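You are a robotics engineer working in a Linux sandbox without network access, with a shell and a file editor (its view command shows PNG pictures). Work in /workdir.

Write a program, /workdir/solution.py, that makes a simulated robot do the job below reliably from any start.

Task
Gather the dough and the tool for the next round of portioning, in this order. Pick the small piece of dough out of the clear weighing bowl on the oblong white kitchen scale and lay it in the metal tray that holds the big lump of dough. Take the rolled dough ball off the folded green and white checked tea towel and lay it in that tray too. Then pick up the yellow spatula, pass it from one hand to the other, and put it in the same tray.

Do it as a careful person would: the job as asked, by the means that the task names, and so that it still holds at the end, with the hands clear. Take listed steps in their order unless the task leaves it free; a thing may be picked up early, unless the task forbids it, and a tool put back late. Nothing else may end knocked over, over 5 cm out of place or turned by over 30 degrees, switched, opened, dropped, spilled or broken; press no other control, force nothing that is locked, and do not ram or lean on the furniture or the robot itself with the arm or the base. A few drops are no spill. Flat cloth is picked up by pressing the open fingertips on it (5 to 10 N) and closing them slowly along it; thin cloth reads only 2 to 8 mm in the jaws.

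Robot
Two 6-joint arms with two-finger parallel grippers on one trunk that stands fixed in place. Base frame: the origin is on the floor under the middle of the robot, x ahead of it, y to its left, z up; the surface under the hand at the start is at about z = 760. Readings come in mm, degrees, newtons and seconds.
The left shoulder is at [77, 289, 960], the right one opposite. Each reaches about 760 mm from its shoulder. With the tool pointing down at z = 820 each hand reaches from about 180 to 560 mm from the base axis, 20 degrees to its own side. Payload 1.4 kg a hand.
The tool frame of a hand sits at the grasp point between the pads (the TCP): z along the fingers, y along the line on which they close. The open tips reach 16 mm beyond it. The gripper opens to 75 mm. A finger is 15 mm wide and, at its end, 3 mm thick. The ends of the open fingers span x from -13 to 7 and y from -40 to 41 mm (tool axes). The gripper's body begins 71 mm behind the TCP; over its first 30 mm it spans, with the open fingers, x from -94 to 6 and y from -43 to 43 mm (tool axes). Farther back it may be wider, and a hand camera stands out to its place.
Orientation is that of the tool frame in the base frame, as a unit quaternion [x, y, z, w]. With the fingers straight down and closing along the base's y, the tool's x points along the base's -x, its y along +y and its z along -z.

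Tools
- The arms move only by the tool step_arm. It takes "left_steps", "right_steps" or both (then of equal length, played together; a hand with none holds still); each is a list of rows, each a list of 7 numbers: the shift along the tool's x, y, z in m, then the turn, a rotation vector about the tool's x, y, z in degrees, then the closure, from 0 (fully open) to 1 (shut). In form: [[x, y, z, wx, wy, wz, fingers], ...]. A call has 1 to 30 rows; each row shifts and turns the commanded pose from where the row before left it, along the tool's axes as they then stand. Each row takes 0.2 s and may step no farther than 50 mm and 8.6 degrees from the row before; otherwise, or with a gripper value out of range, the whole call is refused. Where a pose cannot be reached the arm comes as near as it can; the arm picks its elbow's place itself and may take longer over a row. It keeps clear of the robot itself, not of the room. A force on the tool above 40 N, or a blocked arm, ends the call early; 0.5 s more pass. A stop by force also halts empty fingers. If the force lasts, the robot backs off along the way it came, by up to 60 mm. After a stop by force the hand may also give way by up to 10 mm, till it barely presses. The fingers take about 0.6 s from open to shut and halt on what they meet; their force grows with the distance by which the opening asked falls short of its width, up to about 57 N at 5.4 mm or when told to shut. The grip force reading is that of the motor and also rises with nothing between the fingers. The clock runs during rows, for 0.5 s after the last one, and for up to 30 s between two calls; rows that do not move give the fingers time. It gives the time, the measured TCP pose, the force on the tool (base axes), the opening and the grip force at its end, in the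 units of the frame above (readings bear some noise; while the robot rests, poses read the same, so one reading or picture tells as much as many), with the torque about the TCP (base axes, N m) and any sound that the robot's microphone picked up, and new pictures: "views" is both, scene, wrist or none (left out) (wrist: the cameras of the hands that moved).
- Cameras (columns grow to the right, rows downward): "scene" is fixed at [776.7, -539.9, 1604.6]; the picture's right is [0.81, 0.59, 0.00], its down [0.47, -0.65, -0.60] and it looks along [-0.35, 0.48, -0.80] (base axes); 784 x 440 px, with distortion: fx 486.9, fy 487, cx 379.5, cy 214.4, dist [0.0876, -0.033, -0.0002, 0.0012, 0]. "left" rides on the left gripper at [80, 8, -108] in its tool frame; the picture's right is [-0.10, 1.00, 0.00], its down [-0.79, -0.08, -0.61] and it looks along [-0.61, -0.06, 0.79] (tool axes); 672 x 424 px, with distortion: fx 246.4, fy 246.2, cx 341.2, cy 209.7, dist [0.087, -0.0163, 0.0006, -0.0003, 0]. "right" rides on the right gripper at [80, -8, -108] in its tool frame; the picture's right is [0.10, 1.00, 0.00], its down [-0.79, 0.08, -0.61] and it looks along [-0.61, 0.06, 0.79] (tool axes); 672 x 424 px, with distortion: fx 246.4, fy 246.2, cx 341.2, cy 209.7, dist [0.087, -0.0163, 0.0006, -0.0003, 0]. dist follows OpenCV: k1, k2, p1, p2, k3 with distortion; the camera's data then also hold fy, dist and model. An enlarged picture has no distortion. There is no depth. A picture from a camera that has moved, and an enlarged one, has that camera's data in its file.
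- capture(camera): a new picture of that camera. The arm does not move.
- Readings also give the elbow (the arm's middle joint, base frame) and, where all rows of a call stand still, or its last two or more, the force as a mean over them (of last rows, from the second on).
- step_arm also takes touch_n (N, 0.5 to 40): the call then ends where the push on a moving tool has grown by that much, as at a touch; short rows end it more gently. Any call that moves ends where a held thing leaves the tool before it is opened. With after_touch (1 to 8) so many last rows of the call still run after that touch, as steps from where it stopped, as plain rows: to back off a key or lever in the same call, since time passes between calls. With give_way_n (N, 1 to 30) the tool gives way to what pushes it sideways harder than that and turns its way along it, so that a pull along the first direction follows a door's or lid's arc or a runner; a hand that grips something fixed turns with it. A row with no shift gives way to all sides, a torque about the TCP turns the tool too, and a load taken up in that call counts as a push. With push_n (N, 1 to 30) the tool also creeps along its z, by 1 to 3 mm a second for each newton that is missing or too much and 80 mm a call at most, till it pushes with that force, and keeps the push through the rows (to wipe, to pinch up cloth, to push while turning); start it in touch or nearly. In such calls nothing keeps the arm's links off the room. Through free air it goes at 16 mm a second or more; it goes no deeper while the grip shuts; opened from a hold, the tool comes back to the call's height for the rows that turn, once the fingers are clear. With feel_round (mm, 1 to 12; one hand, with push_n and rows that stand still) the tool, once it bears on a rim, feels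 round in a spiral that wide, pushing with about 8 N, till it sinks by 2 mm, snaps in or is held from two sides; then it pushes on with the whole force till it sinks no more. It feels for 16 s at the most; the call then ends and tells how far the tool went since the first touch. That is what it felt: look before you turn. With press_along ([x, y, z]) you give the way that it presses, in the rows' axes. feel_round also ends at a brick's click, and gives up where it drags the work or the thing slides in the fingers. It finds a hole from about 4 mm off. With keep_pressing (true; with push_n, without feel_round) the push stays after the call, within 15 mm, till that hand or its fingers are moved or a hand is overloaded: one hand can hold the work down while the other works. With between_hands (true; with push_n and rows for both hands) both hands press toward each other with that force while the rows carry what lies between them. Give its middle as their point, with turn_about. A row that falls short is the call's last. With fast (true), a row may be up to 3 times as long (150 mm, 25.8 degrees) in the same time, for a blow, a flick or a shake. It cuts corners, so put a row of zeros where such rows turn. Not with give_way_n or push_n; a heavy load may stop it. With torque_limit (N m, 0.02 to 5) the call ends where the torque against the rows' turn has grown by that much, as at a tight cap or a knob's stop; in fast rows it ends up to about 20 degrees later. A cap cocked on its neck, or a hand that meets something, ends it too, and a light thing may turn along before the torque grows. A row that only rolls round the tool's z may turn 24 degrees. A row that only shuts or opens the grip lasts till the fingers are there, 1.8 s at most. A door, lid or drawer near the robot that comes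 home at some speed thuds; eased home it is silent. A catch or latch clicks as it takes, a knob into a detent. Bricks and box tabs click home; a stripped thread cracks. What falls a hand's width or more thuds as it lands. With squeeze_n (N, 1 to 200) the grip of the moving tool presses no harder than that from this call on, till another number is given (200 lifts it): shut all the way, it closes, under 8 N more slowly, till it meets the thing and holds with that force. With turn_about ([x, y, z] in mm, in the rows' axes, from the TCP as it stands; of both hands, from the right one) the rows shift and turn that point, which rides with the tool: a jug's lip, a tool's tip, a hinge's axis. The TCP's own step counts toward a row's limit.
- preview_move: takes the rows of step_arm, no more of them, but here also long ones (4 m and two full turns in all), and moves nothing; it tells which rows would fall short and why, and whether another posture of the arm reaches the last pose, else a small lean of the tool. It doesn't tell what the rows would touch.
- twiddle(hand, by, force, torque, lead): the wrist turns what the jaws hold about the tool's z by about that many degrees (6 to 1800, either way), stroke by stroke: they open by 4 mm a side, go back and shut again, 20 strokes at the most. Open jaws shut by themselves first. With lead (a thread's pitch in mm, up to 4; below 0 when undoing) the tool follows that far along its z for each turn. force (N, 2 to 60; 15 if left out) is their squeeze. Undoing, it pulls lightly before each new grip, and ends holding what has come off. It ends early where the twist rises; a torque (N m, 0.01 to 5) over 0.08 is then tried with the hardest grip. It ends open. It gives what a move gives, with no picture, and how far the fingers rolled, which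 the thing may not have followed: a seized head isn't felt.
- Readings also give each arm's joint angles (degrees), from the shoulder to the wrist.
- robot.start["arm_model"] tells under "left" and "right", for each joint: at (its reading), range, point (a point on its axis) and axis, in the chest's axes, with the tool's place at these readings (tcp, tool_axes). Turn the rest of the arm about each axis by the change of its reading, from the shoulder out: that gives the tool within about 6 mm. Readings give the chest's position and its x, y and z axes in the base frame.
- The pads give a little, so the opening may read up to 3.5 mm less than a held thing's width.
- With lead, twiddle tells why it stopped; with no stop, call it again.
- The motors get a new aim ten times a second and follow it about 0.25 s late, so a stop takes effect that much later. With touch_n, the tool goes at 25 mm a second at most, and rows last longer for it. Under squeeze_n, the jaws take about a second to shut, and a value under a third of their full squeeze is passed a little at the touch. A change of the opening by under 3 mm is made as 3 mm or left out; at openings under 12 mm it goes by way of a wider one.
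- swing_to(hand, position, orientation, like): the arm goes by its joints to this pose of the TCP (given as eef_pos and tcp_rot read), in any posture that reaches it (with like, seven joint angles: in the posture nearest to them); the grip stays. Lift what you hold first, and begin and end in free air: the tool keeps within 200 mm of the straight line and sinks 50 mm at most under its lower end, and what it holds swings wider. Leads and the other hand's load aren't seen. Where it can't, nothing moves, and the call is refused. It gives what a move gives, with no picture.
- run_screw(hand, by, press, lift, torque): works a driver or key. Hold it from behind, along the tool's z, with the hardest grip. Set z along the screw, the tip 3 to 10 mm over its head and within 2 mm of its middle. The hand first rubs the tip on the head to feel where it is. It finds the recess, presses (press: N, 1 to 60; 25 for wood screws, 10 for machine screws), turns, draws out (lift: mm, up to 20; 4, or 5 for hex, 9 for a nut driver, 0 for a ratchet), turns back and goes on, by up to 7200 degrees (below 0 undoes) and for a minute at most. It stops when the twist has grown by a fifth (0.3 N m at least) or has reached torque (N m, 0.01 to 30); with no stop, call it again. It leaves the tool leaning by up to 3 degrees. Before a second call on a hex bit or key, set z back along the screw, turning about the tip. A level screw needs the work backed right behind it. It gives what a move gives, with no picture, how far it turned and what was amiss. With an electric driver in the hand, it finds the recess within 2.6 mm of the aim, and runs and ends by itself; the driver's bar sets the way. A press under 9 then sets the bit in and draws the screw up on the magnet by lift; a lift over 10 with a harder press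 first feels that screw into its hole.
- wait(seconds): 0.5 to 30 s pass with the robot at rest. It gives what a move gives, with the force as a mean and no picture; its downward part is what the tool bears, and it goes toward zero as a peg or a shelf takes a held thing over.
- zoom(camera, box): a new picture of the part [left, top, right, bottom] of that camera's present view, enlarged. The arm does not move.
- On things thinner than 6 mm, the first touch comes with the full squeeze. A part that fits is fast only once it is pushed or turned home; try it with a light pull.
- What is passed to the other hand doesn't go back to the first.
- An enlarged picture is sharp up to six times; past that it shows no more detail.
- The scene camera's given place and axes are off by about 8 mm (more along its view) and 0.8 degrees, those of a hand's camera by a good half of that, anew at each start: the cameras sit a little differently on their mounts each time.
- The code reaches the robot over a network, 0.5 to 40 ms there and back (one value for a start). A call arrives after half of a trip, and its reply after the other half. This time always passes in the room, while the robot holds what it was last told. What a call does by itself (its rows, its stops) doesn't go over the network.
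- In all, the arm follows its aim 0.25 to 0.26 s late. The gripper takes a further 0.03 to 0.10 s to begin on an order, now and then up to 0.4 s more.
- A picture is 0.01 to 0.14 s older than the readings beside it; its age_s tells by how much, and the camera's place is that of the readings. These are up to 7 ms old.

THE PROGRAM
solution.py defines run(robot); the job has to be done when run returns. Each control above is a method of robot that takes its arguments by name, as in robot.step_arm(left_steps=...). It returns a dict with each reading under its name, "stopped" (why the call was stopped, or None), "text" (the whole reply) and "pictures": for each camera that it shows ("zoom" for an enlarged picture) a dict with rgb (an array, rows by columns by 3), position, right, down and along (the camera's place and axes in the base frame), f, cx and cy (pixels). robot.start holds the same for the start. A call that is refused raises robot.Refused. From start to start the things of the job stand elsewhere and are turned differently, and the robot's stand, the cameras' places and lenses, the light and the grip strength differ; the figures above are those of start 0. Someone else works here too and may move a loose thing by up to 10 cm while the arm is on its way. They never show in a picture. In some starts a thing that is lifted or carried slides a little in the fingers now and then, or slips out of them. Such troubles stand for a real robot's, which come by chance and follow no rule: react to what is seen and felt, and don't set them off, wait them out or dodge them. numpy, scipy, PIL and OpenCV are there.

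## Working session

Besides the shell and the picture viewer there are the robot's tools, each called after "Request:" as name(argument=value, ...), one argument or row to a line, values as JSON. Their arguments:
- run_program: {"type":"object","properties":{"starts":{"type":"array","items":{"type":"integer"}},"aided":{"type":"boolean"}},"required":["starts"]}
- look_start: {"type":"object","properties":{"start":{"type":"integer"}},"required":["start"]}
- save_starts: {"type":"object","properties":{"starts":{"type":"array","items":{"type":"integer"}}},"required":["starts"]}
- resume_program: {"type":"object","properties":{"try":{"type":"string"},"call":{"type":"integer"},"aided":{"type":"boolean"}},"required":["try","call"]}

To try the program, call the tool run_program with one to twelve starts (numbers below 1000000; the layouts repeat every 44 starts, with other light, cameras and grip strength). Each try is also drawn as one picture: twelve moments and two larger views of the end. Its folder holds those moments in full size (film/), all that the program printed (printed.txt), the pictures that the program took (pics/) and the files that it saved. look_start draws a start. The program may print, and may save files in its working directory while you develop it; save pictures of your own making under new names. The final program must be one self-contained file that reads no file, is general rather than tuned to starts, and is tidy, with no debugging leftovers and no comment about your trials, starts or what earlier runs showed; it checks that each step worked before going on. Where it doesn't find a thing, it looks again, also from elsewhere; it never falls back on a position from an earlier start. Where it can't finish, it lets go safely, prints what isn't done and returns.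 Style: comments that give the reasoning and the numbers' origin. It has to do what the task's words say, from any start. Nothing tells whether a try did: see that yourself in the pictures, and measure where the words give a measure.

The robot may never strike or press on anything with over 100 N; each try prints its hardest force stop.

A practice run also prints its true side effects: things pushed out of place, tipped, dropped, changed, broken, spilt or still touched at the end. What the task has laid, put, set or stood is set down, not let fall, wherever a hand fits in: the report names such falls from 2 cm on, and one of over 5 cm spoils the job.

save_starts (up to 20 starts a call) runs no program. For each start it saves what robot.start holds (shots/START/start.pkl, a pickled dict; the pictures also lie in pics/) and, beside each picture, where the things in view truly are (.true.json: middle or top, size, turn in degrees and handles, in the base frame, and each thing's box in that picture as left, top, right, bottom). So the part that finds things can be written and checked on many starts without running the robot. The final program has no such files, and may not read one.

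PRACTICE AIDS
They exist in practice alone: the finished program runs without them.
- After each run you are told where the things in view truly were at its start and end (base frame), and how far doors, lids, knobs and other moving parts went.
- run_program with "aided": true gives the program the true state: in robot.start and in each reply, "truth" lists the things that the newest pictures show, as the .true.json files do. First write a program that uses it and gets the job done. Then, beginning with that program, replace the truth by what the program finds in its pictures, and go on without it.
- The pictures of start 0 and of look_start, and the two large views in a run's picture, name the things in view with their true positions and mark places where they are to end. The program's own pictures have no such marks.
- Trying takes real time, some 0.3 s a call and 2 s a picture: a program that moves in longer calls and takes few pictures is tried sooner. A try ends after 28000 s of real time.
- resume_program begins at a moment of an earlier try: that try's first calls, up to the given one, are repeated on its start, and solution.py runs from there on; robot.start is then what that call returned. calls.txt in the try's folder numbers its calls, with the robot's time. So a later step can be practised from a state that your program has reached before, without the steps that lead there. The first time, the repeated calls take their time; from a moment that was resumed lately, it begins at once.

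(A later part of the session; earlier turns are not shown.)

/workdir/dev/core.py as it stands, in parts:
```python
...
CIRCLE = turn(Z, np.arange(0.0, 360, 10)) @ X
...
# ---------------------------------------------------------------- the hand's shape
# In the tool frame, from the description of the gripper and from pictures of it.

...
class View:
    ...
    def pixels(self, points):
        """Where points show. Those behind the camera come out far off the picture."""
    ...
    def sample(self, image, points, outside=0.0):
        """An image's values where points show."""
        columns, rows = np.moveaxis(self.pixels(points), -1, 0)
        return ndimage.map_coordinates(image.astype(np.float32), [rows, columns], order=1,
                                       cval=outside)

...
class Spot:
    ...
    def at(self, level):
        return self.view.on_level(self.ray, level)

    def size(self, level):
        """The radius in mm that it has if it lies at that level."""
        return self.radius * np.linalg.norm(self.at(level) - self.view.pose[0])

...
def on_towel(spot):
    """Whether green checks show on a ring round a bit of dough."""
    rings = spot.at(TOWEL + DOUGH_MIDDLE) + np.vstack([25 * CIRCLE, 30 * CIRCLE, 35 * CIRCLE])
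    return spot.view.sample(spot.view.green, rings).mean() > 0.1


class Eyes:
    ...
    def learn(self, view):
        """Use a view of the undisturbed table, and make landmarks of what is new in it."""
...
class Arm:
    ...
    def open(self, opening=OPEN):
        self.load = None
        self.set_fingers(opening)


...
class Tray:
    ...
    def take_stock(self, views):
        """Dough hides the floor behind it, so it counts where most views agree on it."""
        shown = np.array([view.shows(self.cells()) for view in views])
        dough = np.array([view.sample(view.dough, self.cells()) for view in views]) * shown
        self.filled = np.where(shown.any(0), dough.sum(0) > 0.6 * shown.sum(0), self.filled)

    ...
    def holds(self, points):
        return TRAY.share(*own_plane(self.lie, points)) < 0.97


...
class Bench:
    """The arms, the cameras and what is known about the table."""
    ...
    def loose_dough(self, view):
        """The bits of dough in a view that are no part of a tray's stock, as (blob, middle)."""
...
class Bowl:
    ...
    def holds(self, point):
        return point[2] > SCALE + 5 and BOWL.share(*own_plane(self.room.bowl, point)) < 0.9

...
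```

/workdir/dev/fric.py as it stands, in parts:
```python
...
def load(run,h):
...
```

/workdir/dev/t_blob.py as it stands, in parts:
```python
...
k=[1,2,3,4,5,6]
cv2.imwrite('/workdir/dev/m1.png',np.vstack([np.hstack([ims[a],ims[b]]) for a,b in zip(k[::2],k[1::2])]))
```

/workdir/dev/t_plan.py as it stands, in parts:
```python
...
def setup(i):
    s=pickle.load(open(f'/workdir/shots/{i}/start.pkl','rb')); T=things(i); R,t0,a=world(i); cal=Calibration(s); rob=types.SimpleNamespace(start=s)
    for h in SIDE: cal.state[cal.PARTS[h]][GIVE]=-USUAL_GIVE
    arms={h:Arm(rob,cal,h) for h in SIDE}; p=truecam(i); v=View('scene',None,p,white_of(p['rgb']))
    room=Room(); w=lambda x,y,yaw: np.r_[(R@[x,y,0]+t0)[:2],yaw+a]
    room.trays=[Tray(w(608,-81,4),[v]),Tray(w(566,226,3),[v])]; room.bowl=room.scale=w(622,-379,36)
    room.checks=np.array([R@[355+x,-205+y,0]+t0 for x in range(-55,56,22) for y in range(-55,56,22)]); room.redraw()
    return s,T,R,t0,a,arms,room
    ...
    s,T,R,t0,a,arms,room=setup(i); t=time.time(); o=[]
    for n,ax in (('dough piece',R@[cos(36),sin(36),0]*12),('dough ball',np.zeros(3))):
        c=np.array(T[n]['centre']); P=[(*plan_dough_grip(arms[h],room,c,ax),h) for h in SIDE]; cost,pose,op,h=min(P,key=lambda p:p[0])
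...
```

```bash
cd /workdir; cat > dev/t_first2.py <<'E'
from t_plan import *
ims=[]
for i in map(int,sys.argv[1:]):
    s,T,R,t0,a,arms,room=setup(i)
    rob=types.SimpleNamespace(start=s); b=Bench(rob); b.room=room; room.bowl=None
    v=b.first['scene']; b.eyes.learn(v)
    for t in room.trays: t.take_stock([v])
    piece=np.array(T['dough piece']['centre']); c=v.pixels(piece).astype(int)
    im=np.pad(s['pictures']['scene']['rgb'],((100,100),(100,100),(0,0)))[c[1]+20:c[1]+180,c[0]+20:c[0]+180]
    im=cv2.resize(im,None,fx=2.5,fy=2.5,interpolation=cv2.INTER_CUBIC)
    for blob,m in b.loose_dough(v):
        if on_towel(blob) or any(t.holds(m) for t in room.trays): continue
        u=v.pixels(m); q=((u-c+80)*2.5).astype(int); cv2.circle(im,tuple(map(int,q)),22,(255,0,0),1)
        ring=v.sample(v.saturation,blob.at(813)+2*CIRCLE).mean()
        print(i,(blob.at(813)-piece),'size %.1f slim %.2f whole %d sat %.2f'%(blob.size(813),blob.slimness,blob.whole,ring))
    cv2.putText(im,str(i),(5,20),0,0.7,(255,0,0),2); ims.append(im)
cv2.imwrite('/workdir/dev/m1.png',np.vstack([np.hstack(ims[:4]),np.hstack(ims[4:])])[...,::-1])
E
python dev/t_first2.py 21 3 620 1295 6 30 17 485
```

```text
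21 [-43. 391.   1.] size 9.0 slim 1.60 whole 1 sat 0.45
21 [  1. 393.   1.] size 10.0 slim 1.35 whole 1 sat 0.50
21 [11. -8.  1.] size 14.7 slim 1.64 whole 1 sat 0.50
3 [-62. 394.   1.] size 9.7 slim 1.15 whole 1 sat 0.46
3 [-19. 398.   1.] size 10.4 slim 1.13 whole 1 sat 0.51
3 [ 11. 401.   1.] size 11.3 slim 1.19 whole 1 sat 0.49
3 [  1. -10.   1.] size 14.3 slim 1.65 whole 1 sat 0.50
620 [-69. 395.   1.] size 10.4 slim 1.17 whole 1 sat 0.45
620 [-25. 398.   1.] size 10.7 slim 1.15 whole 1 sat 0.49
620 [ -6. -11.   1.] size 14.9 slim 1.60 whole 1 sat 0.49
1295 [-46. 398.   1.] size 9.7 slim 1.26 whole 1 sat 0.46
1295 [ -1. 400.   1.] size 10.6 slim 1.23 whole 1 sat 0.50
1295 [332. 755.   1.] size 8.1 slim 6.46 whole 1 sat 0.40
1295 [  8. -10.   1.] size 14.7 slim 1.74 whole 1 sat 0.50
6 [ -9. -30.   1.] size 7.5 slim 2.47 whole 1 sat 0.46
6 [-62. 446.   1.] size 13.4 slim 1.11 whole 1 sat 0.50
6 [-18. 451.   1.] size 13.4 slim 1.03 whole 1 sat 0.50
30 [ -5. -28.   1.] size 14.9 slim 1.63 whole 1 sat 0.51
30 [-78. 427.   1.] size 14.8 slim 1.08 whole 1 sat 0.50
30 [ 38. 438.   1.] size 14.3 slim 1.03 whole 1 sat 0.50
17 [-5. -7.  1.] size 11.2 slim 1.69 whole 1 sat 0.46
17 [-61. 439.   1.] size 13.1 slim 1.14 whole 1 sat 0.48
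17 [ -4. 444.   1.] size 18.2 slim 2.42 whole 0 sat 0.31
485 [ 60. 476.   1.] size 12.8 slim 1.03 whole 1 sat 0.48
485 [ 61. 424.   1.] size 10.5 slim 1.42 whole 1 sat 0.46
485 [18.  8.  1.] size 14.8 slim 1.65 whole 1 sat 0.46
```

View /workdir/dev/m1.png

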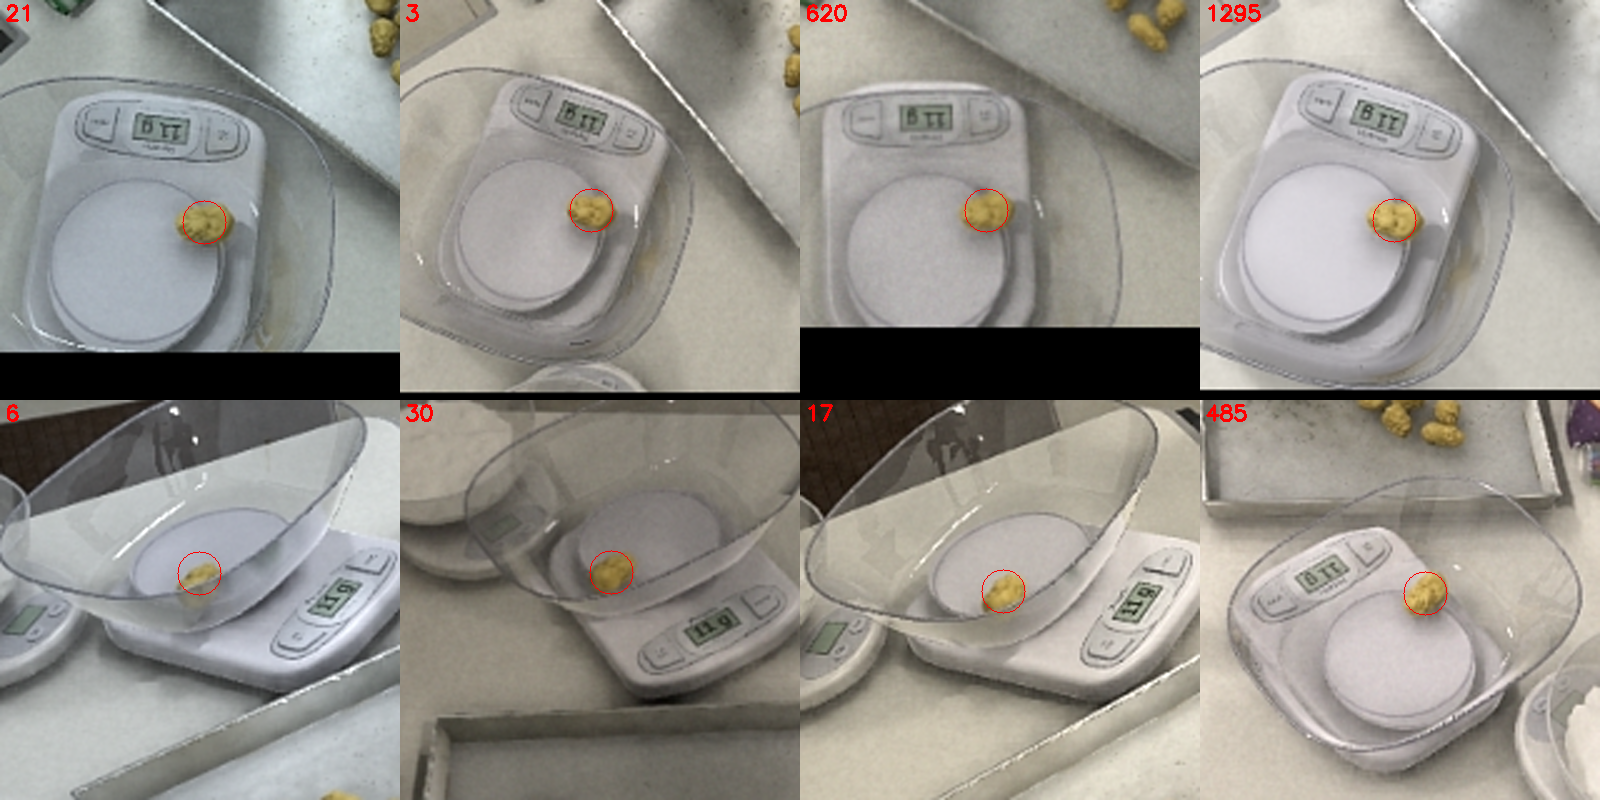

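```bash
cd /workdir; cat > dev/t_held.py <<'E'
import pickle,sys,numpy as np
from scipy.spatial.transform import Rotation
np.set_printoptions(precision=1,suppress=True)
R=pickle.load(open(f'/workdir/runs/{sys.argv[1]}/rec.pkl','rb'))
for i in range(int(sys.argv[2]),int(sys.argv[3])):
    n,k,r=R[i]
    if n!='step_arm': continue
    h='left' if 'left_steps' in k else 'right'
    p=np.array(r[h+'_eef_pos']); rot=Rotation.from_quat(r[h+'_tcp_rot']).as_matrix()
    T=[t for t in r.get('truth') or [] if 'dough' in t['name'] and 'centre' in t]
    t=min(T,key=lambda t:np.linalg.norm(np.array(t['centre'])-p)) if T else None
    print(i,len(k[h+'_steps']),'cmd %.1f'%(75*(1-k[h+'_steps'][-1][6])),r[h+'_gripper_width'],r[h+'_grasp_force'],p,t and t['centre'],t and (t['centre']-p)@rot,(r['stopped'] or '')[:60],r.get('heard',''))
E
python dev/t_held.py 028_start134 54 66; echo; python dev/t_held.py 028_start83 83 94; echo; python dev/t_held.py 028_start34 58 68;echo;  python dev/t_held.py 028_start34 111 126
```

```text
54 10 cmd 41.4 41.6 0.1 [ 378.8 -228.   793.6] [380.0, -230.0, 786.0] [-0.6 -2.3  7.6]  
55 4 cmd 27.4 27.8 0.1 [ 378.3 -228.   792.4] [380.0, -230.0, 786.0] [-1.1 -2.4  6.4]  
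56 4 cmd 22.9 22.7 0.0 [ 377.4 -228.5  791.7] [379.0, -230.0, 786.0] [-1.2 -1.9  5.7]  
57 12 cmd 22.9 22.7 0.4 [ 379.2 -228.4  836.5] [380.0, -230.0, 829.0] [-0.4 -1.8  7.5]  
59 4 cmd 22.9 22.7 0.6 [ 380.2 -228.2  838.8] [381.0, -230.0, 832.0] [-0.3 -2.   6.8]  
60 11 cmd 22.9 22.7 0.3 [ 501.3 -191.9  841.2] [503.0, -194.0, 834.0] [-1.1 -2.6  7.2]  
61 5 cmd 22.9 22.7 0.4 [ 499.9 -192.2  824.8] [501.0, -194.0, 818.0] [-0.5 -2.1  6.8]  
64 29 cmd 22.9 22.7 0.2 [ 562.5 -116.2  780.8] [565.0, -118.0, 773.0] [ 0.5 -2.7  7.9]  
65 4 cmd 36.7 36.8 0.1 [ 563.2 -117.7  781.4] [567.0, -117.0, 772.0] [-1.1 -0.8 10.1]  

83 4 cmd 42.9 42.8 0.0 [ 177.2 -429.9  797.2] [177.0, -431.0, 786.0] [-0.2 -3.1 10.8]  
84 4 cmd 32.8 32.7 0.0 [ 177.9 -432.5  796.1] [177.0, -431.0, 786.0] [ 0.4 -0.2 10.2]  
85 4 cmd 28.3 28.6 0.1 [ 178.1 -433.7  795.7] [177.0, -432.0, 786.0] [0.6 0.1 9.9]  
86 4 cmd 23.8 23.7 0.6 [ 178.4 -435.3  795.2] [178.0, -435.0, 785.0] [-0.  -1.3 10.1]  
87 12 cmd 23.8 23.6 0.1 [ 182.2 -435.3  836.8] [181.0, -437.0, 824.0] [ 0.9 -3.7 12.4]  
89 12 cmd 23.8 23.6 0.2 [ 182.7 -435.5  904.7] [182.0, -437.0, 892.0] [ 0.5 -3.4 12.3]  
90 19 cmd 23.8 23.6 0.1 [ 385.9 -578.9  907.1] [385.0, -582.0, 894.0] [ 1.6 -2.8 13.1]  
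91 13 cmd 23.8 23.6 0.0 [ 385.  -576.7  829.7] [383.0, -580.0, 817.0] [ 2.5 -2.7 12.7]  

58 4 cmd 42.2 41.6 0.1 [ 169.5 -441.8  790.2] [177.0, -431.0, 786.0] [ 2.2 12.6  5.1]  
59 4 cmd 28.1 28.0 2.1 [ 169.3 -441.5  790.2] [177.0, -431.0, 786.0] [ 1.9 12.6  5. ]  
60 4 cmd 23.6 22.0 0.7 [ 169.1 -441.4  790.2] [177.0, -431.0, 786.0] [ 1.7 12.7  4.9]  
61 12 cmd 23.6 24.8 0.1 [ 171.5 -443.3  829.1] [178.0, -431.0, 786.0] [-8.3 13.  42.6]  
63 11 cmd 23.6 24.8 0.0 [ 173.9 -444.6  885.1] [178.0, -431.0, 786.0] [-22.8  12.3  96.7]  
64 15 cmd 23.6 24.8 0.0 [ 348.9 -461.4  891.4] [315.0, -495.0, 771.0] [ -3.2 -48.4 120.1]  
65 11 cmd 23.6 24.8 0.0 [ 348.4 -459.   831.9] [315.0, -495.0, 771.0] [ -8.5 -48.5  60.8]  

111 4 cmd 39.1 38.5 0.1 [ 170.6 -441.7  790.6] [178.0, -430.0, 786.0] [ 4.4 12.7  5.7]  
112 4 cmd 27.6 28.0 3.3 [ 170.3 -441.6  790.6] [178.0, -430.0, 786.0] [ 4.1 12.9  5.6]  
113 4 cmd 23.1 23.4 2.3 [ 170.3 -441.7  790.6] [178.0, -430.0, 786.0] [ 4.3 12.9  5.6]  
114 4 cmd 18.6 18.9 2.8 [ 170.4 -441.5  790.6] [178.0, -430.0, 786.0] [ 4.1 12.8  5.6]  
115 12 cmd 18.6 18.5 0.2 [ 170.8 -442.3  799. ] [179.0, -430.0, 793.0] [ 4.2 13.7  7. ] stopped in row 5 (right hand): the held thing left the tool; 
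117 15 cmd 18.6 18.5 0.6 [ 173.9 -443.4  888.5] [181.0, -433.0, 883.0] [ 3.4 11.7  6.3]  
118 20 cmd 18.6 18.5 0.2 [ 339.2 -454.1  895. ] [340.0, -448.0, 886.0] [-0.8  6.3  8.9]  
119 13 cmd 18.6 18.5 0.2 [ 338.1 -453.1  822.8] [339.0, -447.0, 815.0] [-1.   6.3  7.7]  
122 13 cmd 18.6 18.5 0.1 [ 343.7 -451.8  785.5] [345.0, -445.0, 777.0] [-1.5  6.9  8.4]  
123 4 cmd 32.5 32.5 0.2 [ 343.8 -451.3  785.1] [348.0, -444.0, 773.0] [-4.3  7.2 12.1]  
124 8 cmd 32.5 32.5 0.0 [ 345.7 -452.1  810.2] [348.0, -444.0, 773.0] [-1.5  8.7 37.1]  
125 8 cmd 32.5 32.5 0.0 [ 345.3 -452.4  856.8] [348.0, -444.0, 773.0] [ 0.  10.  83.7]  
```

```bash
cd /workdir; cat > dev/t_grips2.py <<'E'
import pickle,sys,glob,numpy as np
rows=[]
for d in sorted(sum([glob.glob(f'/workdir/runs/{p}') for p in sys.argv[1:]],[])):
    try: R=pickle.load(open(d+'/rec.pkl','rb'))
    except Exception: continue
    S=[(i,k,r,'left' if 'left_steps' in k else 'right') for i,(n,k,r) in enumerate(R) if n=='step_arm']
    for a in range(2,len(S)-1):
        i,k,r,h=S[a]; c=lambda s:75*(1-s[1][s[3]+'_steps'][-1][6])
        if 10<c(S[a])<28 and 2<c(S[a-1])-c(S[a])<7 and len(S[a+1][1][S[a+1][3]+'_steps'])>5:
            p=np.array(r[h+'_eef_pos']); T=lambda r:[np.array(t['centre']) for t in r.get('truth') or [] if 'dough' in t['name'] and 'centre' in t]
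            if not T(r): continue
            t0=min(T(r),key=lambda t:np.linalg.norm(t-p)); r1=S[a+1][2]
            if np.linalg.norm(t0-p)>25: continue
            t1=min(T(r1),key=lambda t:np.linalg.norm((t-t0)[:2]))
            rows.append((r[h+'_gripper_width']-c(S[a]),r[h+'_grasp_force'],r['time']-S[a-1][2]['time'],t1[2]-t0[2]>5,r1[h+'_gripper_width']-r[h+'_gripper_width']))
rows.sort()
print(len(rows),' '.join(('%.1f/%.1f/%.1fs'%r[:3])+('' if r[3] else ' FAIL%+.0f'%r[4])+' |' for r in rows))
E
python dev/t_grips2.py '02[0158]*'
```

```text
78 -1.9/2.1/1.5s FAIL+3 | -1.7/0.3/1.5s | -1.6/0.7/1.3s FAIL+3 | -1.6/1.7/1.5s | -1.5/1.3/1.5s | -1.3/0.6/1.5s | -1.1/0.1/1.5s | -1.0/0.2/1.6s | -1.0/0.5/1.6s | -0.7/0.5/1.5s | -0.6/0.2/1.3s | -0.6/0.5/1.5s | -0.4/0.1/1.5s | -0.4/0.6/1.4s | -0.4/0.4/1.5s | -0.4/0.6/1.5s | -0.3/0.8/1.3s | -0.2/1.1/1.4s | -0.2/0.0/1.7s FAIL+0 | -0.2/0.1/1.3s | -0.2/0.0/1.3s | -0.1/0.6/1.4s | -0.1/1.0/1.5s | -0.1/0.5/1.3s | -0.1/0.1/1.5s | -0.1/0.1/1.8s | -0.1/0.2/1.3s | -0.1/0.3/1.3s | -0.1/0.4/1.3s | -0.1/0.5/1.4s | -0.1/0.1/1.4s | -0.1/0.3/1.3s | -0.0/0.4/1.3s | 0.0/0.0/1.3s | 0.0/0.0/1.4s | 0.0/0.2/1.3s | 0.0/0.2/1.6s | 0.0/0.3/1.4s | 0.0/0.3/1.6s | 0.0/0.5/1.6s | 0.0/0.6/1.3s | 0.0/0.3/1.3s | 0.1/0.0/1.5s | 0.1/0.0/1.6s FAIL+0 | 0.1/0.1/1.3s | 0.1/0.7/1.3s | 0.1/0.9/1.3s | 0.1/0.2/1.5s | 0.2/0.1/1.5s | 0.2/0.9/1.3s | 0.2/1.3/1.3s | 0.2/0.1/1.3s | 0.2/0.2/1.3s | 0.2/0.2/1.3s | 0.2/0.2/1.6s | 0.2/0.3/1.4s | 0.2/0.4/1.3s | 0.2/0.4/1.3s | 0.2/0.4/1.6s | 0.2/0.5/1.3s | 0.2/0.6/1.3s | 0.2/0.7/1.3s | 0.2/0.7/1.3s | 0.2/1.2/1.4s | 0.2/1.3/1.6s | 0.2/0.0/1.5s | 0.2/0.1/1.3s | 0.2/0.1/6.2s | 0.3/0.2/1.4s | 0.3/2.8/1.3s | 0.4/0.1/1.5s | 0.4/0.7/1.8s FAIL+0 | 0.6/0.2/1.3s | 0.6/0.0/1.9s FAIL+0 | 0.6/0.0/1.9s FAIL+0 | 0.7/0.0/1.7s FAIL+0 | 0.8/0.0/1.9s FAIL+0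 | 0.9/0.5/1.8s FAIL-0 |
```

```bash
cd /workdir; wc -l src/*.py; cat src/h_bench.py
```

```text
  181 src/a_base.py
  149 src/b_view.py
  224 src/c_calib.py
  165 src/d_find.py
  120 src/e_eyes.py
  309 src/f_move.py
  266 src/g_plan.py
  189 src/h_bench.py
  492 src/i_job.py
 2095 total


# ---------------------------------------------------------------- getting to know the table

# Level, tilts, lean and roll of the looks that calibrate a hand. They differ in every wrist joint,
# and keep the tips 60 mm above the bowl, the tallest thing within reach.
STANCES = [(TABLE + 210, (0, 10), 0, [0]), (TABLE + 180, (20, 30), 15, [45]),
           (TABLE + 180, (10, 20, 30), -15, [-45]), (TABLE + 240, (20, 30, 40), 0, [0]),
           (TABLE + 180, (0, 10, 20), 0, [80]), (TABLE + 180, (0, 10, 20), 0, [-80])]


class Bench:
    """The arms, the cameras and what is known about the table."""

    def __init__(self, robot):
        self.calibration = Calibration(robot.start)
        self.arms = {hand: Arm(robot, self.calibration, hand) for hand in SIDE}
        self.eyes = Eyes(robot, self.calibration, self.arms)
        self.room, self.tray = Room(), None
        self.first = {name: self.eyes.take(name, picture)
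                      for name, picture in robot.start["pictures"].items()}
        self.views = []                # those of the survey

    def other(self, arm):
        return self.arms[OTHER[arm.hand]]

    @staticmethod
    def parking(arm):
        """Out to the side and up: clear of the other arm's way and of the scene camera's view."""
        place = arm_base(arm.hand) + [163, 163 * SIDE[arm.hand], 60]
        return place, pointing(arm.hand, place)

    def parked(self, arm):
        return arm.miss(self.parking(arm)) < 40

    def park(self, *arms):
        for arm in arms:
            if not self.parked(arm):
                travel(arm, self.room, self.parking(arm))
                if arm.load is None and arm.closure:
                    arm.open()

    def move(self, arm, pose):
        self.park(self.other(arm))
        travel(arm, self.room, pose)

    def withdraw(self):
        """After a mishap, draw the empty hands out of whatever they are near."""
        for arm in self.arms.values():
            if arm.load is None and not self.parked(arm):
                arm.open(max(arm.opening, HANDLE_OPENING))
                arm.go(backed(arm.pose, 25), pace=10)
                self.park(arm)

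    def overview(self):
        self.park(*self.arms.values())
        return self.eyes.look("scene")

    def look_at(self, arm, place, radius, height=165, veil=None):
        """A view from above of a place, and as far as possible of a circle round it."""
        points = place + np.vstack([radius * CIRCLE, 30 * CIRCLE, 15 * CIRCLE])
        self.move(arm, plan_look(arm, self.first[arm.hand], points, TABLE + height, range(0, 51, 10)))
        return self.eyes.look(arm.hand, veil)

    def look_round(self, near=None):
        """Views from one place after another, for as long as they are asked for."""
        yield self.overview()
        sweep = [(arm, arm_base(arm.hand) * [1, 1, 0] + [out * cos(a), out * sin(a), TABLE])
                 for arm in self.arms.values() for out in (330, 560) for a in (-60, -20, 20, 60)]
        if near is not None:
            sweep.sort(key=lambda stop: np.linalg.norm(stop[1] - near))
            sweep = [(sweep[0][0], near)] + sweep[:5]
        for arm, place in sweep:
            yield self.look_at(arm, place, 130)

    def calibrate(self):
        """Let each hand look at the landmarks until its errors are known."""
        self.park(*self.arms.values())
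        self.views.append(self.eyes.take("scene"))
        self.eyes.learn(self.views[0])
        if len(self.calibration.marks) < 5:
            raise Trouble("the scene camera shows neither the towel nor the dough balls")
        # Balls that merge in the scene's picture are worth a look too. The hand that is nearer
        # goes first, and finds more landmarks for the other.
        dough = [spot.at(TRAY_FLOOR) for spot in self.views[0].spots if spot.kind == "dough"]
        for hand in sorted(SIDE, key=lambda hand: -SIDE[hand] * self.calibration.marks[:, 1].mean()):
            arm, views, fresh = self.arms[hand], [], [self.first[hand]]
            for stance in STANCES:
                sights = np.vstack([self.calibration.marks, *dough])
                self.move(arm, plan_look(arm, self.first[hand], sights, *stance))
                fresh.append(self.eyes.take(hand))
                if not views and len(fresh) < 4:
                    continue
                if not views:
                    self.eyes.find_fingertips(fresh)
                for view in sorted(fresh, key=lambda v: -sum(spot.whole for spot in v.spots)):
                    self.eyes.learn(view)
                views, fresh = views + fresh, []
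                if sum(len(view.paired) >= 5 for view in views) >= 3:
                    break
            if self.calibration.doubt(hand) > 2.5:
                raise Trouble(f"the {hand} hand's camera recognises nothing on the table")
            self.views += views
        self.eyes.refreshed(self.views)

    def search(self, what, find):
        """What find(views) makes of the survey's views, with more of them if it needs more."""
        more = self.look_round()
        while (found := find(self.views)) is None:
            self.views.append(next(more, None))
            if self.views[-1] is None:
                raise Trouble(f"{what} is nowhere to be seen")
        return found

    def survey(self):
        self.calibrate()
        self.tray = self.search("the tray with the lump of dough", find_work_tray)
        self.room.trays = [self.tray]
        marks, kinds = self.calibration.marks, np.array(self.calibration.kinds)
        balls = marks[(kinds == "dough") & (marks[:, 2] < TOWEL + 5) & ~self.tray.holds(marks)]
        if len(balls) > 3:
            self.room.trays += filter(None, [find_tray(self.views, np.median(balls, 0))])
        self.room.checks = marks[kinds == "check"]
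        self.room.redraw()

    def loose_dough(self, view):
        """The bits of dough in a view that are no part of a tray's stock, as (blob, middle)."""
        for blob in view.spots:
            if blob.kind != "dough":
                continue
            middle, bowl = blob.at(BOWL_FLOOR + DOUGH_MIDDLE), self.room.bowl
            if bowl is None or BOWL.share(*own_plane(bowl, middle)) > 0.8:
                middle = blob.at((TOWEL if on_towel(blob) else TRAY_FLOOR) + DOUGH_MIDDLE)
            # A ball's radius is 13 mm, a piece's 11 to 16 by the side from which it is seen.
            if 8 < blob.size(middle[2]) < 23 and not any(
                    tray.stocked(middle) for tray in self.room.trays):
                yield blob, middle

    def bowl_round(self, view, place):
        """The lie of the bowl round a bit of dough, if its rim shows and stands clear of the trays."""
        lie, score = BOWL.fit([view], place, 85)
        clear = all(TRAY.share(*own_plane(tray.lie, lie)) > 1.3 for tray in self.room.trays)
        return lie if score > 0.3 and clear else None

    def find_bowl(self, views):
        """The bowl's lie, and the place of the piece of dough in it."""
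        for view in views:
            for blob, middle in self.loose_dough(view):
                place = blob.at(BOWL_FLOOR + DOUGH_MIDDLE)
                if (steepness(unit(place - view.pose[0])) > 20 and not on_towel(blob)
                        and not any(tray.holds(middle) for tray in self.room.trays)
                        and (lie := self.bowl_round(view, place)) is not None):
                    return lie, place
        return None

    def find_ball(self, views):
        return next((middle for view in views for blob, middle in self.loose_dough(view)
                     if on_towel(blob)), None)

    def tray_has_moved(self, views):
        """Check the work tray's lie, and follow it if its rim shows clearly better elsewhere."""
        stayed = TRAY.fit(views, self.tray.lie, 4)[1]
        lie, score = TRAY.follow(views, self.tray.lie, 110)
        if score < max(0.35, 1.5 * stayed):
            return False
        self.tray.lie = lie
        self.room.redraw()
        return True


def find_tray(views, inside):
    """The tray round a point. A true rim scores over 0.5, chance edges under 0.4."""
    for view in views:
        lie, score = TRAY.fit([view], inside, 125)
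        if score > 0.42:
            return Tray(lie, views)
    return None


def find_work_tray(views):
    """The tray round the lump, the only dough that covers a disc of 20 mm radius in all views."""
    x, y = np.meshgrid(np.arange(50.0, 900, 3), np.arange(-800.0, 800, 3))
    points = np.stack([x, y, 0 * x + TRAY_FLOOR + 15], -1)
    shown = np.array([view.shows(points) for view in views])
    dough = np.array([view.sample(ndimage.binary_closing(view.dough, iterations=2), points)
                      for view in views]) * shown
    radii = 3 * ndimage.distance_transform_edt((dough.sum(0) > 0.75 * shown.sum(0))
                                               & (shown.sum(0) >= 2))
    return find_tray(views, points[radii == radii.max()][0]) if radii.max() > 20 else None
```

```bash
cd /workdir; cat src/i_job.py
```

```text
# ---------------------------------------------------------------- the steps of the job

ATTEMPTS = 8


class Thing:
    """Something to be laid in the work tray. Subclasses say how it is seen, gripped and laid."""

    def __init__(self, bench, name):
        self.bench, self.room, self.name = bench, bench.room, name
        self.arm = None                # the arm that last gripped it
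        self.lost, self.done = False, False

    @property
    def held(self):
        return self.arm is not None and self.arm.load is not None

    def deliver(self):
        """Do the step, and after a mishap take it up again from wherever the thing now is."""
        for attempt in range(ATTEMPTS):
            try:
                if attempt:
                    self.bench.withdraw()
                if self.held:
                    self.check_grip()
                else:
                    self.pick_up()
                self.lay_down()
                self.done = True
                return
            except Trouble as trouble:
                print(f"{self.name}: {trouble}")
        if self.held:
            self.put_aside()
        raise Trouble(f"{self.name} didn't get into the tray in {ATTEMPTS} attempts")

    def check_grip(self):
        if not self.follow_grip():
            self.note_release()
            self.arm.load, self.lost = None, True
            raise Trouble(f"it isn't in the {self.arm.hand} hand any more")

    def find(self):
        """Look where it was, and then from elsewhere."""
        for view in self.bench.look_round(self.place):
            if self.spot(view, anywhere=True):
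                self.lost = False
                return
        raise Trouble("it is nowhere to be seen")

    def veil(self):
        """Points round it, if it has to be seen through the bowl."""
        return None

    def approach(self, arm, aim, opening):
        """Come to 28 mm over the pose aim(), the nearest from which the fingers hide nothing.

        Each look on the way down makes the aim better, and the bowl's rim spoils some.
        """
        first = self.place
        self.bench.move(arm, arm.above(aim(), 110))
        arm.open(opening)
        for height in (65, 28, 28):
            self.spot(self.bench.eyes.take(arm.hand, veil=self.veil()))
            if np.linalg.norm(self.place - first) > 20:
                raise Trouble("it has been moved")
            if arm.miss(arm.above(aim(), height)) > 6:
                arm.go(arm.above(aim(), height), pace=12)

    def place_in(self, tray):
        """The hand's pose for laying it down in a tray."""
        cost, pose = self.plan_place(tray)
        if cost > 25:
            raise Trouble("there is no free place for it within reach")
        return pose

    def put_in_tray(self):
        """Carry it over the tray, see that the tray is still there, and lay it down."""
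        bench, arm = self.bench, self.arm
        for _ in range(3):
            bench.move(arm, arm.above(self.place_in(bench.tray), 40))
            if not bench.tray_has_moved([bench.eyes.look("scene")]):
                break
        self.check_grip()
        self.set_down(self.place_in(bench.tray))

    def put_aside(self):
        """On giving up: lay it on a tray's worth of bare table in front of the robot."""
        pose = self.place_in(Tray(np.array([300.0, 150 * SIDE[self.arm.hand], 0]), []))
        self.bench.move(self.arm, self.arm.above(pose, 40))
        self.set_down(pose)

    def set_down(self, pose):
        """Lower it, open just enough, and draw the fingers out along themselves before they rise."""
        arm = self.arm
        arm.settle(pose, within=3)
        self.note_release()
        arm.open(arm.opening + 14)
        arm.go(backed(arm.pose, 25), pace=10)
        arm.go(arm.shifted(arm.pose, 45 * Z), pace=20)
        arm.open()


class Bowl:
    """The weighing bowl. It is slid nearer if the piece is out of reach, and back afterwards."""

    def __init__(self, bench, lie):
        self.bench, self.room = bench, bench.room
        self.touched = False           # till then, wherever it stands is its place
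        self.note(lie)

    @property
    def arm(self):
        return self.bench.arms["left" if self.room.scale[1] > 0 else "right"]

    def note(self, lie):
        self.room.bowl = lie
        self.room.scale = self.room.scale if self.touched else lie
        self.room.redraw()

    def holds(self, point):
        return point[2] > SCALE + 5 and BOWL.share(*own_plane(self.room.bowl, point)) < 0.9

    def is_at(self, lie, shift=12, angle=15):
        off = self.room.bowl - lie
        return np.hypot(*off[:2]) < shift and abs(off[2]) < angle

    def inspect(self):
        """Find its rim again, if need be with a hand: from high up, lest small errors distort it."""
        bench, guess = self.bench, self.room.bowl
        lie, score = BOWL.follow([bench.overview()], guess, 100)
        if score < 0.35:
            view = bench.look_at(self.arm, np.r_[guess[:2], BOWL.level], 110, 290)
            lie, score = BOWL.follow([view], guess, 100)
        if score > 0.35:
            self.note(lie)

    def watch(self):
        """The hand's pose in the frame of the bowl, which the pinch has turned a little."""
        lie, score = BOWL.follow([self.bench.eyes.look("scene")], self.room.bowl, 30)
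        if score > 0.3 and self.is_at(lie, 35, 20):
            self.note(lie)
        return chained(undone(level_pose(self.room.bowl, 0)), self.arm.pose)

    def stroke(self, goal):
        """Pinch the wall and slide it toward a lie. 25 N are plenty for its 2 N of friction."""
        arm = self.arm
        grip, rise, way = plan_stroke(arm, self.room, goal)
        pose = chained(level_pose(self.room.bowl, 0), grip)
        self.bench.move(arm, chained(pose, rise))
        arm.open(RIM_OPENING)
        try:
            arm.settle(pose, within=4)
            if arm.set_fingers(0, squeeze_n=25) < 1.5:         # the wall reads 3 mm or more
                return
            for lies in (way, way[-1:]):
                grip = self.watch()
                for lie in lies:
                    pose = chained(level_pose(lie, 0), grip)
                    if arm.spare(pose) < -3:
                        return
                    arm.go(pose, pace=10)
                    self.room.bowl = lie
        finally:
            arm.open(RIM_OPENING)
            arm.go(arm.shifted(chained(arm.pose, rise)), pace=15)
            self.room.redraw()

    def slide(self, goal):
        self.touched = True
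        for _ in range(5):
            self.stroke(goal)
            self.inspect()
            if self.is_at(goal):
                return
        raise Trouble("the bowl doesn't follow the hand")

    def put_back(self):
        if self.touched:
            self.inspect()
            if not self.is_at(self.room.scale, 20, 18):
                self.slide(self.room.scale)


class Dough(Thing):
    """A piece or a ball of dough."""

    def __init__(self, bench, name, place, bowl):
        super().__init__(bench, name)
        self.place, self.bowl, self.mark = place, bowl, None
        self.radius, self.focus = 13.0, np.zeros(3)
        # Dough yields under 1 N, the least squeeze there is, so it is gripped by width instead.
        self.dent = 4.5
        self.rivals = []               # other dough that it must not be mistaken for
        self.keep_free = None          # points of the tray that are kept for something else
        self.held_at = None

    def spot(self, view, anywhere=False):
        """Take in a view of it, if it shows near where it was."""
        calibration = self.bench.calibration
        found = [(np.linalg.norm(middle - self.place), blob, middle)
                 for blob, middle in self.bench.loose_dough(view)
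                 if all(blob.miss(rival.place) > 15 for rival in self.rivals)]
        distance, blob, middle = min(found, key=lambda f: f[0], default=(np.inf, None, None))
        if distance > (300 if anywhere else 130):
            return False
        if view.camera == "scene" or not self.shows_whole(blob):       # good for a rough place
            if self.mark is None or blob.miss(self.place) > 20:
                self.place = middle
            return True
        if self.mark is not None and blob not in view.paired.values():
            calibration.sight(view, {self.mark: blob})
        if blob not in view.paired.values():
            self.unmark()
            calibration.sight(view, {calibration.add_mark(blob, middle[2], 2.5): blob})
        self.mark = next(mark for mark, spot in view.paired.items() if spot is blob)
        self.place = calibration.marks[self.mark].copy()
        return True

    def veil(self):
        return self.place + block(*[(-23, 23)] * 3) if self.bowl.holds(self.place) else None

    def shows_whole(self, blob):
        """Whether nothing cuts a blob of it, as far as its size is known."""
        away = self.place - blob.view.pose[0]
        across = np.linalg.norm(np.cross(self.focus, unit(away)))
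        size = np.sqrt(self.radius * np.hypot(self.radius, across)) / np.linalg.norm(away)
        return blob.whole and (self.mark is None or 0.86 < blob.radius / size < 1.16)

    def unmark(self):
        if self.mark is not None:
            self.bench.calibration.forget(self.mark)
        self.mark = None

    def best_plan(self):
        """The cost of the whole step with the better arm, that arm, its grip and its opening."""
        plans = []
        for arm in self.bench.arms.values():
            cost, pose, opening = plan_dough_grip(arm, self.room, self.place, self.radius, self.focus)
            cost += plan_dough_place(arm, self.room, self.bench.tray, PAD, self.keep_free)[0]
            plans.append((cost, arm, pose, opening))
        return min(plans, key=lambda plan: plan[0])

    def inspect(self):
        """Look at it for its place and shape, from high enough to see over the bowl's rim."""
        arm = self.best_plan()[1]
        self.unmark()
        for height in (250, 290, 200):
            view = self.bench.look_at(arm, self.place, 70, height, self.veil())
            if self.spot(view) and self.mark in view.paired:
                self.radius, self.focus = view.paired[self.mark].spheroid(self.place[2])
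                return
        self.lost = True
        raise Trouble("it doesn't show where it was")

    def bring_near(self):
        """Slide the bowl, if that makes the grip clearly easier."""
        arm, before, shape = self.bowl.arm, self.room.bowl, (self.place, self.radius, self.focus)
        direct = plan_dough_grip(arm, self.room, *shape)[0]
        if direct > 4.5 and (plan := plan_bowl_turn(arm, self.room, *shape))[0] + 2 < direct:
            self.unmark()
            self.bowl.slide(plan[1])
            self.place = placed(motion_between(before, self.room.bowl), self.place[None])[0]
            self.inspect()

    def chord(self, direction):
        """Its thickness through the middle."""
        along = (direction @ self.focus) ** 2 / (self.radius ** 2 + self.focus @ self.focus)
        return 2 * self.radius / np.sqrt(1 - along)

    def pick_up(self):
        if self.lost:
            self.find()
        if self.bowl.holds(self.place):
            self.bowl.inspect()
        self.inspect()
        if self.bowl.holds(self.place):
            self.bring_near()
            self.bowl.touched = True
        cost, arm, pose, opening = self.best_plan()
        if cost > 30:
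            raise Trouble("no hand can get at it")
        offset = pose[0] - self.place
        self.approach(arm, lambda: (self.place + offset, pose[1]), opening)
        arm.settle(arm.shifted((self.place + offset, pose[1])))
        self.held_at = (self.place - arm.pose[0]) @ arm.pose[1] * [1, 0, 1]
        self.unmark()
        # Held askew, it may turn between the pads and get narrower. The fingers close in steps,
        # since a quick squeeze dents it deeper than they end up, and one of 3 mm may stall.
        chord = self.chord(pose[1][:, 1])
        for width in np.arange(1.5 * self.radius + 0.25 * chord - self.dent, chord + 4, 4.5)[::-1]:
            arm.set_fingers(width, squeeze_n=200)
        self.dent = min(self.dent + 1, 7)      # should it be needed again, then a little firmer
        self.arm, arm.load = arm, self.held_at + block(*[(-14, 14)] * 3)
        arm.go(arm.above(arm.pose, 45), pace=10)
        self.check_grip()

    def follow_grip(self):
        """Whether the hand's camera shows it between the fingertips; notes where it has slid to."""
        view = self.bench.eyes.take(self.arm.hand)
        view.pose = self.bench.calibration.mounted(self.arm.hand)
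        for blob in view.spots:
            origin, ray = view.pose[0], view.pose[1] @ blob.ray
            distance = (self.held_at - origin) @ ray
            if blob.kind == "dough" and blob.miss(self.held_at) < 12 and 9 < blob.radius * distance < 18:
                self.held_at = (origin + distance * ray) * [1, 0, 1]
        return view.sample(view.dough, self.held_at + 5 * CIRCLE).mean() > 0.6

    def note_release(self):
        self.place = placed(self.arm.pose, self.held_at[None])[0]
        self.place[2] = self.room.level(self.place) + DOUGH_MIDDLE

    def plan_place(self, tray):
        return plan_dough_place(self.arm, self.room, tray, self.held_at, self.keep_free)

    def lay_down(self):
        bench, arm = self.bench, self.arm
        self.put_in_tray()
        if not self.spot(bench.eyes.look(arm.hand)):
            self.find()
        if not bench.tray.holds(self.place):
            raise Trouble("it isn't in the tray")
        bench.tray.filled |= np.linalg.norm(bench.tray.cells() - self.place, axis=1) < 17
        self.room.redraw()


class Spatula(Thing):
    """The spatula, which goes from one hand to the other on its way."""
    SQUEEZE = 35.0                     # it is hard, and must not swing when held off its middle
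    WIDTHS = (6, 16)                   # the handle's 11.6 mm, less the pads' give
    # The doubt in its pose when it lies, when it may lean on something, and when it is held.
    LYING, LEANING, HELD = (1, 1, 10, 15, 15, 2.5), (8, 8, 20, 30, 30, 12), (4, 8, 4, 7, 5, 6)

    def __init__(self, bench, pose):
        super().__init__(bench, "the spatula")
        self.lying, self.grip, self.passed = pose, None, False

    @property
    def pose(self):
        return chained(self.arm.pose, undone(self.grip)) if self.held else self.lying

    @property
    def place(self):
        return self.pose[0]

    def fitted(self, views, guess, play):
        """Its pose near a guess, or None if the views don't bear that out."""
        outlines = []
        for view in views:
            origin, rot = chained(undone(guess), view.pose)
            outlines.append((view, yellow_outline(view, lambda r: off_spatula(origin, r @ rot.T) < 30)))
        if sum(len(rays) for _, rays in outlines) < 60:
            return None
        pose, share = fit_spatula(outlines, guess, np.array(play))
        return pose if share > 0.7 else None

    def spot(self, view, anywhere=False):
        pose = None if anywhere else self.fitted([view], self.lying, self.LYING)
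        pose = pose or find_spatula(view) or find_spatula(view, play=self.LEANING)
        self.lying = pose or self.lying
        return pose is not None

    def givings(self, givers):
        """The ways of taking it up, as (cost, arm, the other arm, grip); by the blade is better."""
        return [(cost + 0.025 * along, arm, self.bench.other(arm), grip)
                for arm in givers for along in (BY_BLADE, BY_RING) for yaw in (0, 180)
                for cost, grip in [plan_spatula_grip(arm, self.room, self.lying, along, yaw)]]

    def best_plan(self):
        """The arm that is to take it up, and its grip. Once passed, it stays with the taker."""
        beds = spatula_beds(self.room, self.bench.tray)
        if not self.passed:
            return plan_pass(self.room, beds, self.givings(self.bench.arms.values()))[:2]
        cost, grip = min([(cost + plan_spatula_place(arm, self.room, beds, grip)[0], grip)
                          for cost, arm, _, grip in self.givings([self.arm]) if grip],
                         key=lambda plan: plan[0], default=(np.inf, None))
        if cost > 30:
            raise Trouble(f"it is out of the {self.arm.hand} hand's reach")
        return self.arm, grip

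    def bed(self):
        """The points of the tray that it will need, if things stay as they are."""
        beds = spatula_beds(self.room, self.bench.tray)
        giver, _, taking, _ = plan_pass(self.room, beds, self.givings(self.bench.arms.values()))
        pose = plan_spatula_place(self.bench.other(giver), self.room, beds, taking)[1]
        return placed(chained(pose, undone(taking)), SPATULA)

    def hold(self, arm, grip):
        self.arm, self.grip, arm.load = arm, grip, placed(undone(grip), SPATULA)

    def clamps(self, arm):
        """Shut the fingers, or keep them shut, and tell whether they stop on the handle."""
        return self.WIDTHS[0] < arm.set_fingers(0, squeeze_n=self.SQUEEZE) < self.WIDTHS[1]

    def follow_grip(self):
        """Whether it is still in the fingers; notes how it now sits there."""
        if not self.clamps(self.arm):
            return False
        pose = self.fitted([self.bench.eyes.take(self.arm.hand)], self.pose, self.HELD)
        if pose is not None:
            self.hold(self.arm, chained(undone(pose), self.arm.pose))
        return True

    def note_release(self):
        self.lying = chained(self.arm.pose, undone(self.grip))

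    def pick_up(self):
        self.find()
        arm, grip = self.best_plan()
        self.approach(arm, lambda: chained(self.lying, grip), HANDLE_OPENING)
        # The tips are aimed 2 mm into the table, which the soft arm turns into a light touch.
        arm.go(chained(self.lying, (grip[0] - 2 * Z, grip[1])), pace=6)
        if not self.clamps(arm):
            raise Trouble(f"the {arm.hand} fingers missed the handle")
        self.hold(arm, grip)
        # An end that lies under the beam has 20 mm of headroom, so it is drawn out low.
        points = placed(self.lying, SPATULA)
        under = BEAM_FRONT + 12 - points[abs(points[:, 1]) < BEAM_END + 12, 0].min(initial=1e3)
        if under > 0:
            arm.go(arm.shifted(arm.pose, 8 * Z), pace=8)
            arm.go(arm.shifted(arm.pose, under * X), pace=10)
        arm.go(arm.shifted(arm.pose, 35 * Z), pace=10)
        self.check_grip()

    def hand_over(self):
        bench, giver, taker = self.bench, self.arm, self.bench.other(self.arm)
        _, _, taking, meeting = plan_pass(self.room, spatula_beds(self.room, bench.tray),
                                          [(0.0, giver, taker, self.grip)])
        bench.move(giver, chained(meeting, self.grip))
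        self.check_grip()
        taker.open(HANDLE_OPENING)
        travel(taker, self.room, chained(self.pose, backed(taking, STANDOFF)))
        # Only the taker's own camera tells where the handle is from that hand's point of view.
        pose = self.pose
        for distance in (28, 16):
            pose = self.fitted([bench.eyes.take(taker.hand)], pose, self.HELD)
            if pose is None:
                raise Trouble(f"the {taker.hand} hand doesn't see it")
            taker.settle(chained(pose, backed(taking, distance)), within=3)
        taker.settle(chained(pose, taking))
        if not self.clamps(taker):
            raise Trouble(f"the {taker.hand} fingers missed the handle")
        giver.open(HANDLE_OPENING)
        self.hold(taker, chained(undone(pose), taker.pose))
        self.passed = True
        giver.go(backed(giver.pose, STANDOFF), pace=15)
        bench.park(giver)
        self.check_grip()

    def plan_place(self, tray):
        return plan_spatula_place(self.arm, self.room, spatula_beds(self.room, tray), self.grip)

    def lay_down(self):
        bench = self.bench
        if not self.passed:
            self.hand_over()
        self.put_in_tray()
        self.find()
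        if not bench.tray.holds(placed(self.lying, SPATULA)).all():
            raise Trouble("it isn't wholly in the tray")


def find_things(bench):
    """The bowl, and the piece, the ball and the spatula, from a survey of the table."""
    bench.survey()
    lie, place = bench.search("the bowl with the piece of dough", bench.find_bowl)
    bowl = Bowl(bench, lie)
    piece = Dough(bench, "the piece of dough", place, bowl)
    ball = Dough(bench, "the dough ball", bench.search("the ball", bench.find_ball), bowl)
    spatula = Spatula(bench, bench.search("the spatula", lambda views: next(
        filter(None, map(find_spatula, views)), None)))
    piece.rivals, ball.rivals = [ball], [piece]
    piece.keep_free = ball.keep_free = spatula.bed()
    return bowl, (piece, ball, spatula)


def run(robot):
    bench, bowl, things = Bench(robot), None, ()
    try:
        bowl, things = find_things(bench)
        for thing in things:
            thing.deliver()
    except (Trouble, robot.Refused) as trouble:
        left = ", ".join(thing.name for thing in things if not thing.done) or "everything"
        print(f"Stopped: {trouble}. Still to be put in the tray: {left}.")
    for step in [bench.withdraw] + ([bowl.put_back, bench.withdraw] if bowl else []):
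        try:
            step()
        except (Trouble, robot.Refused) as trouble:
            print(f"Not tidied up: {trouble}.")
```

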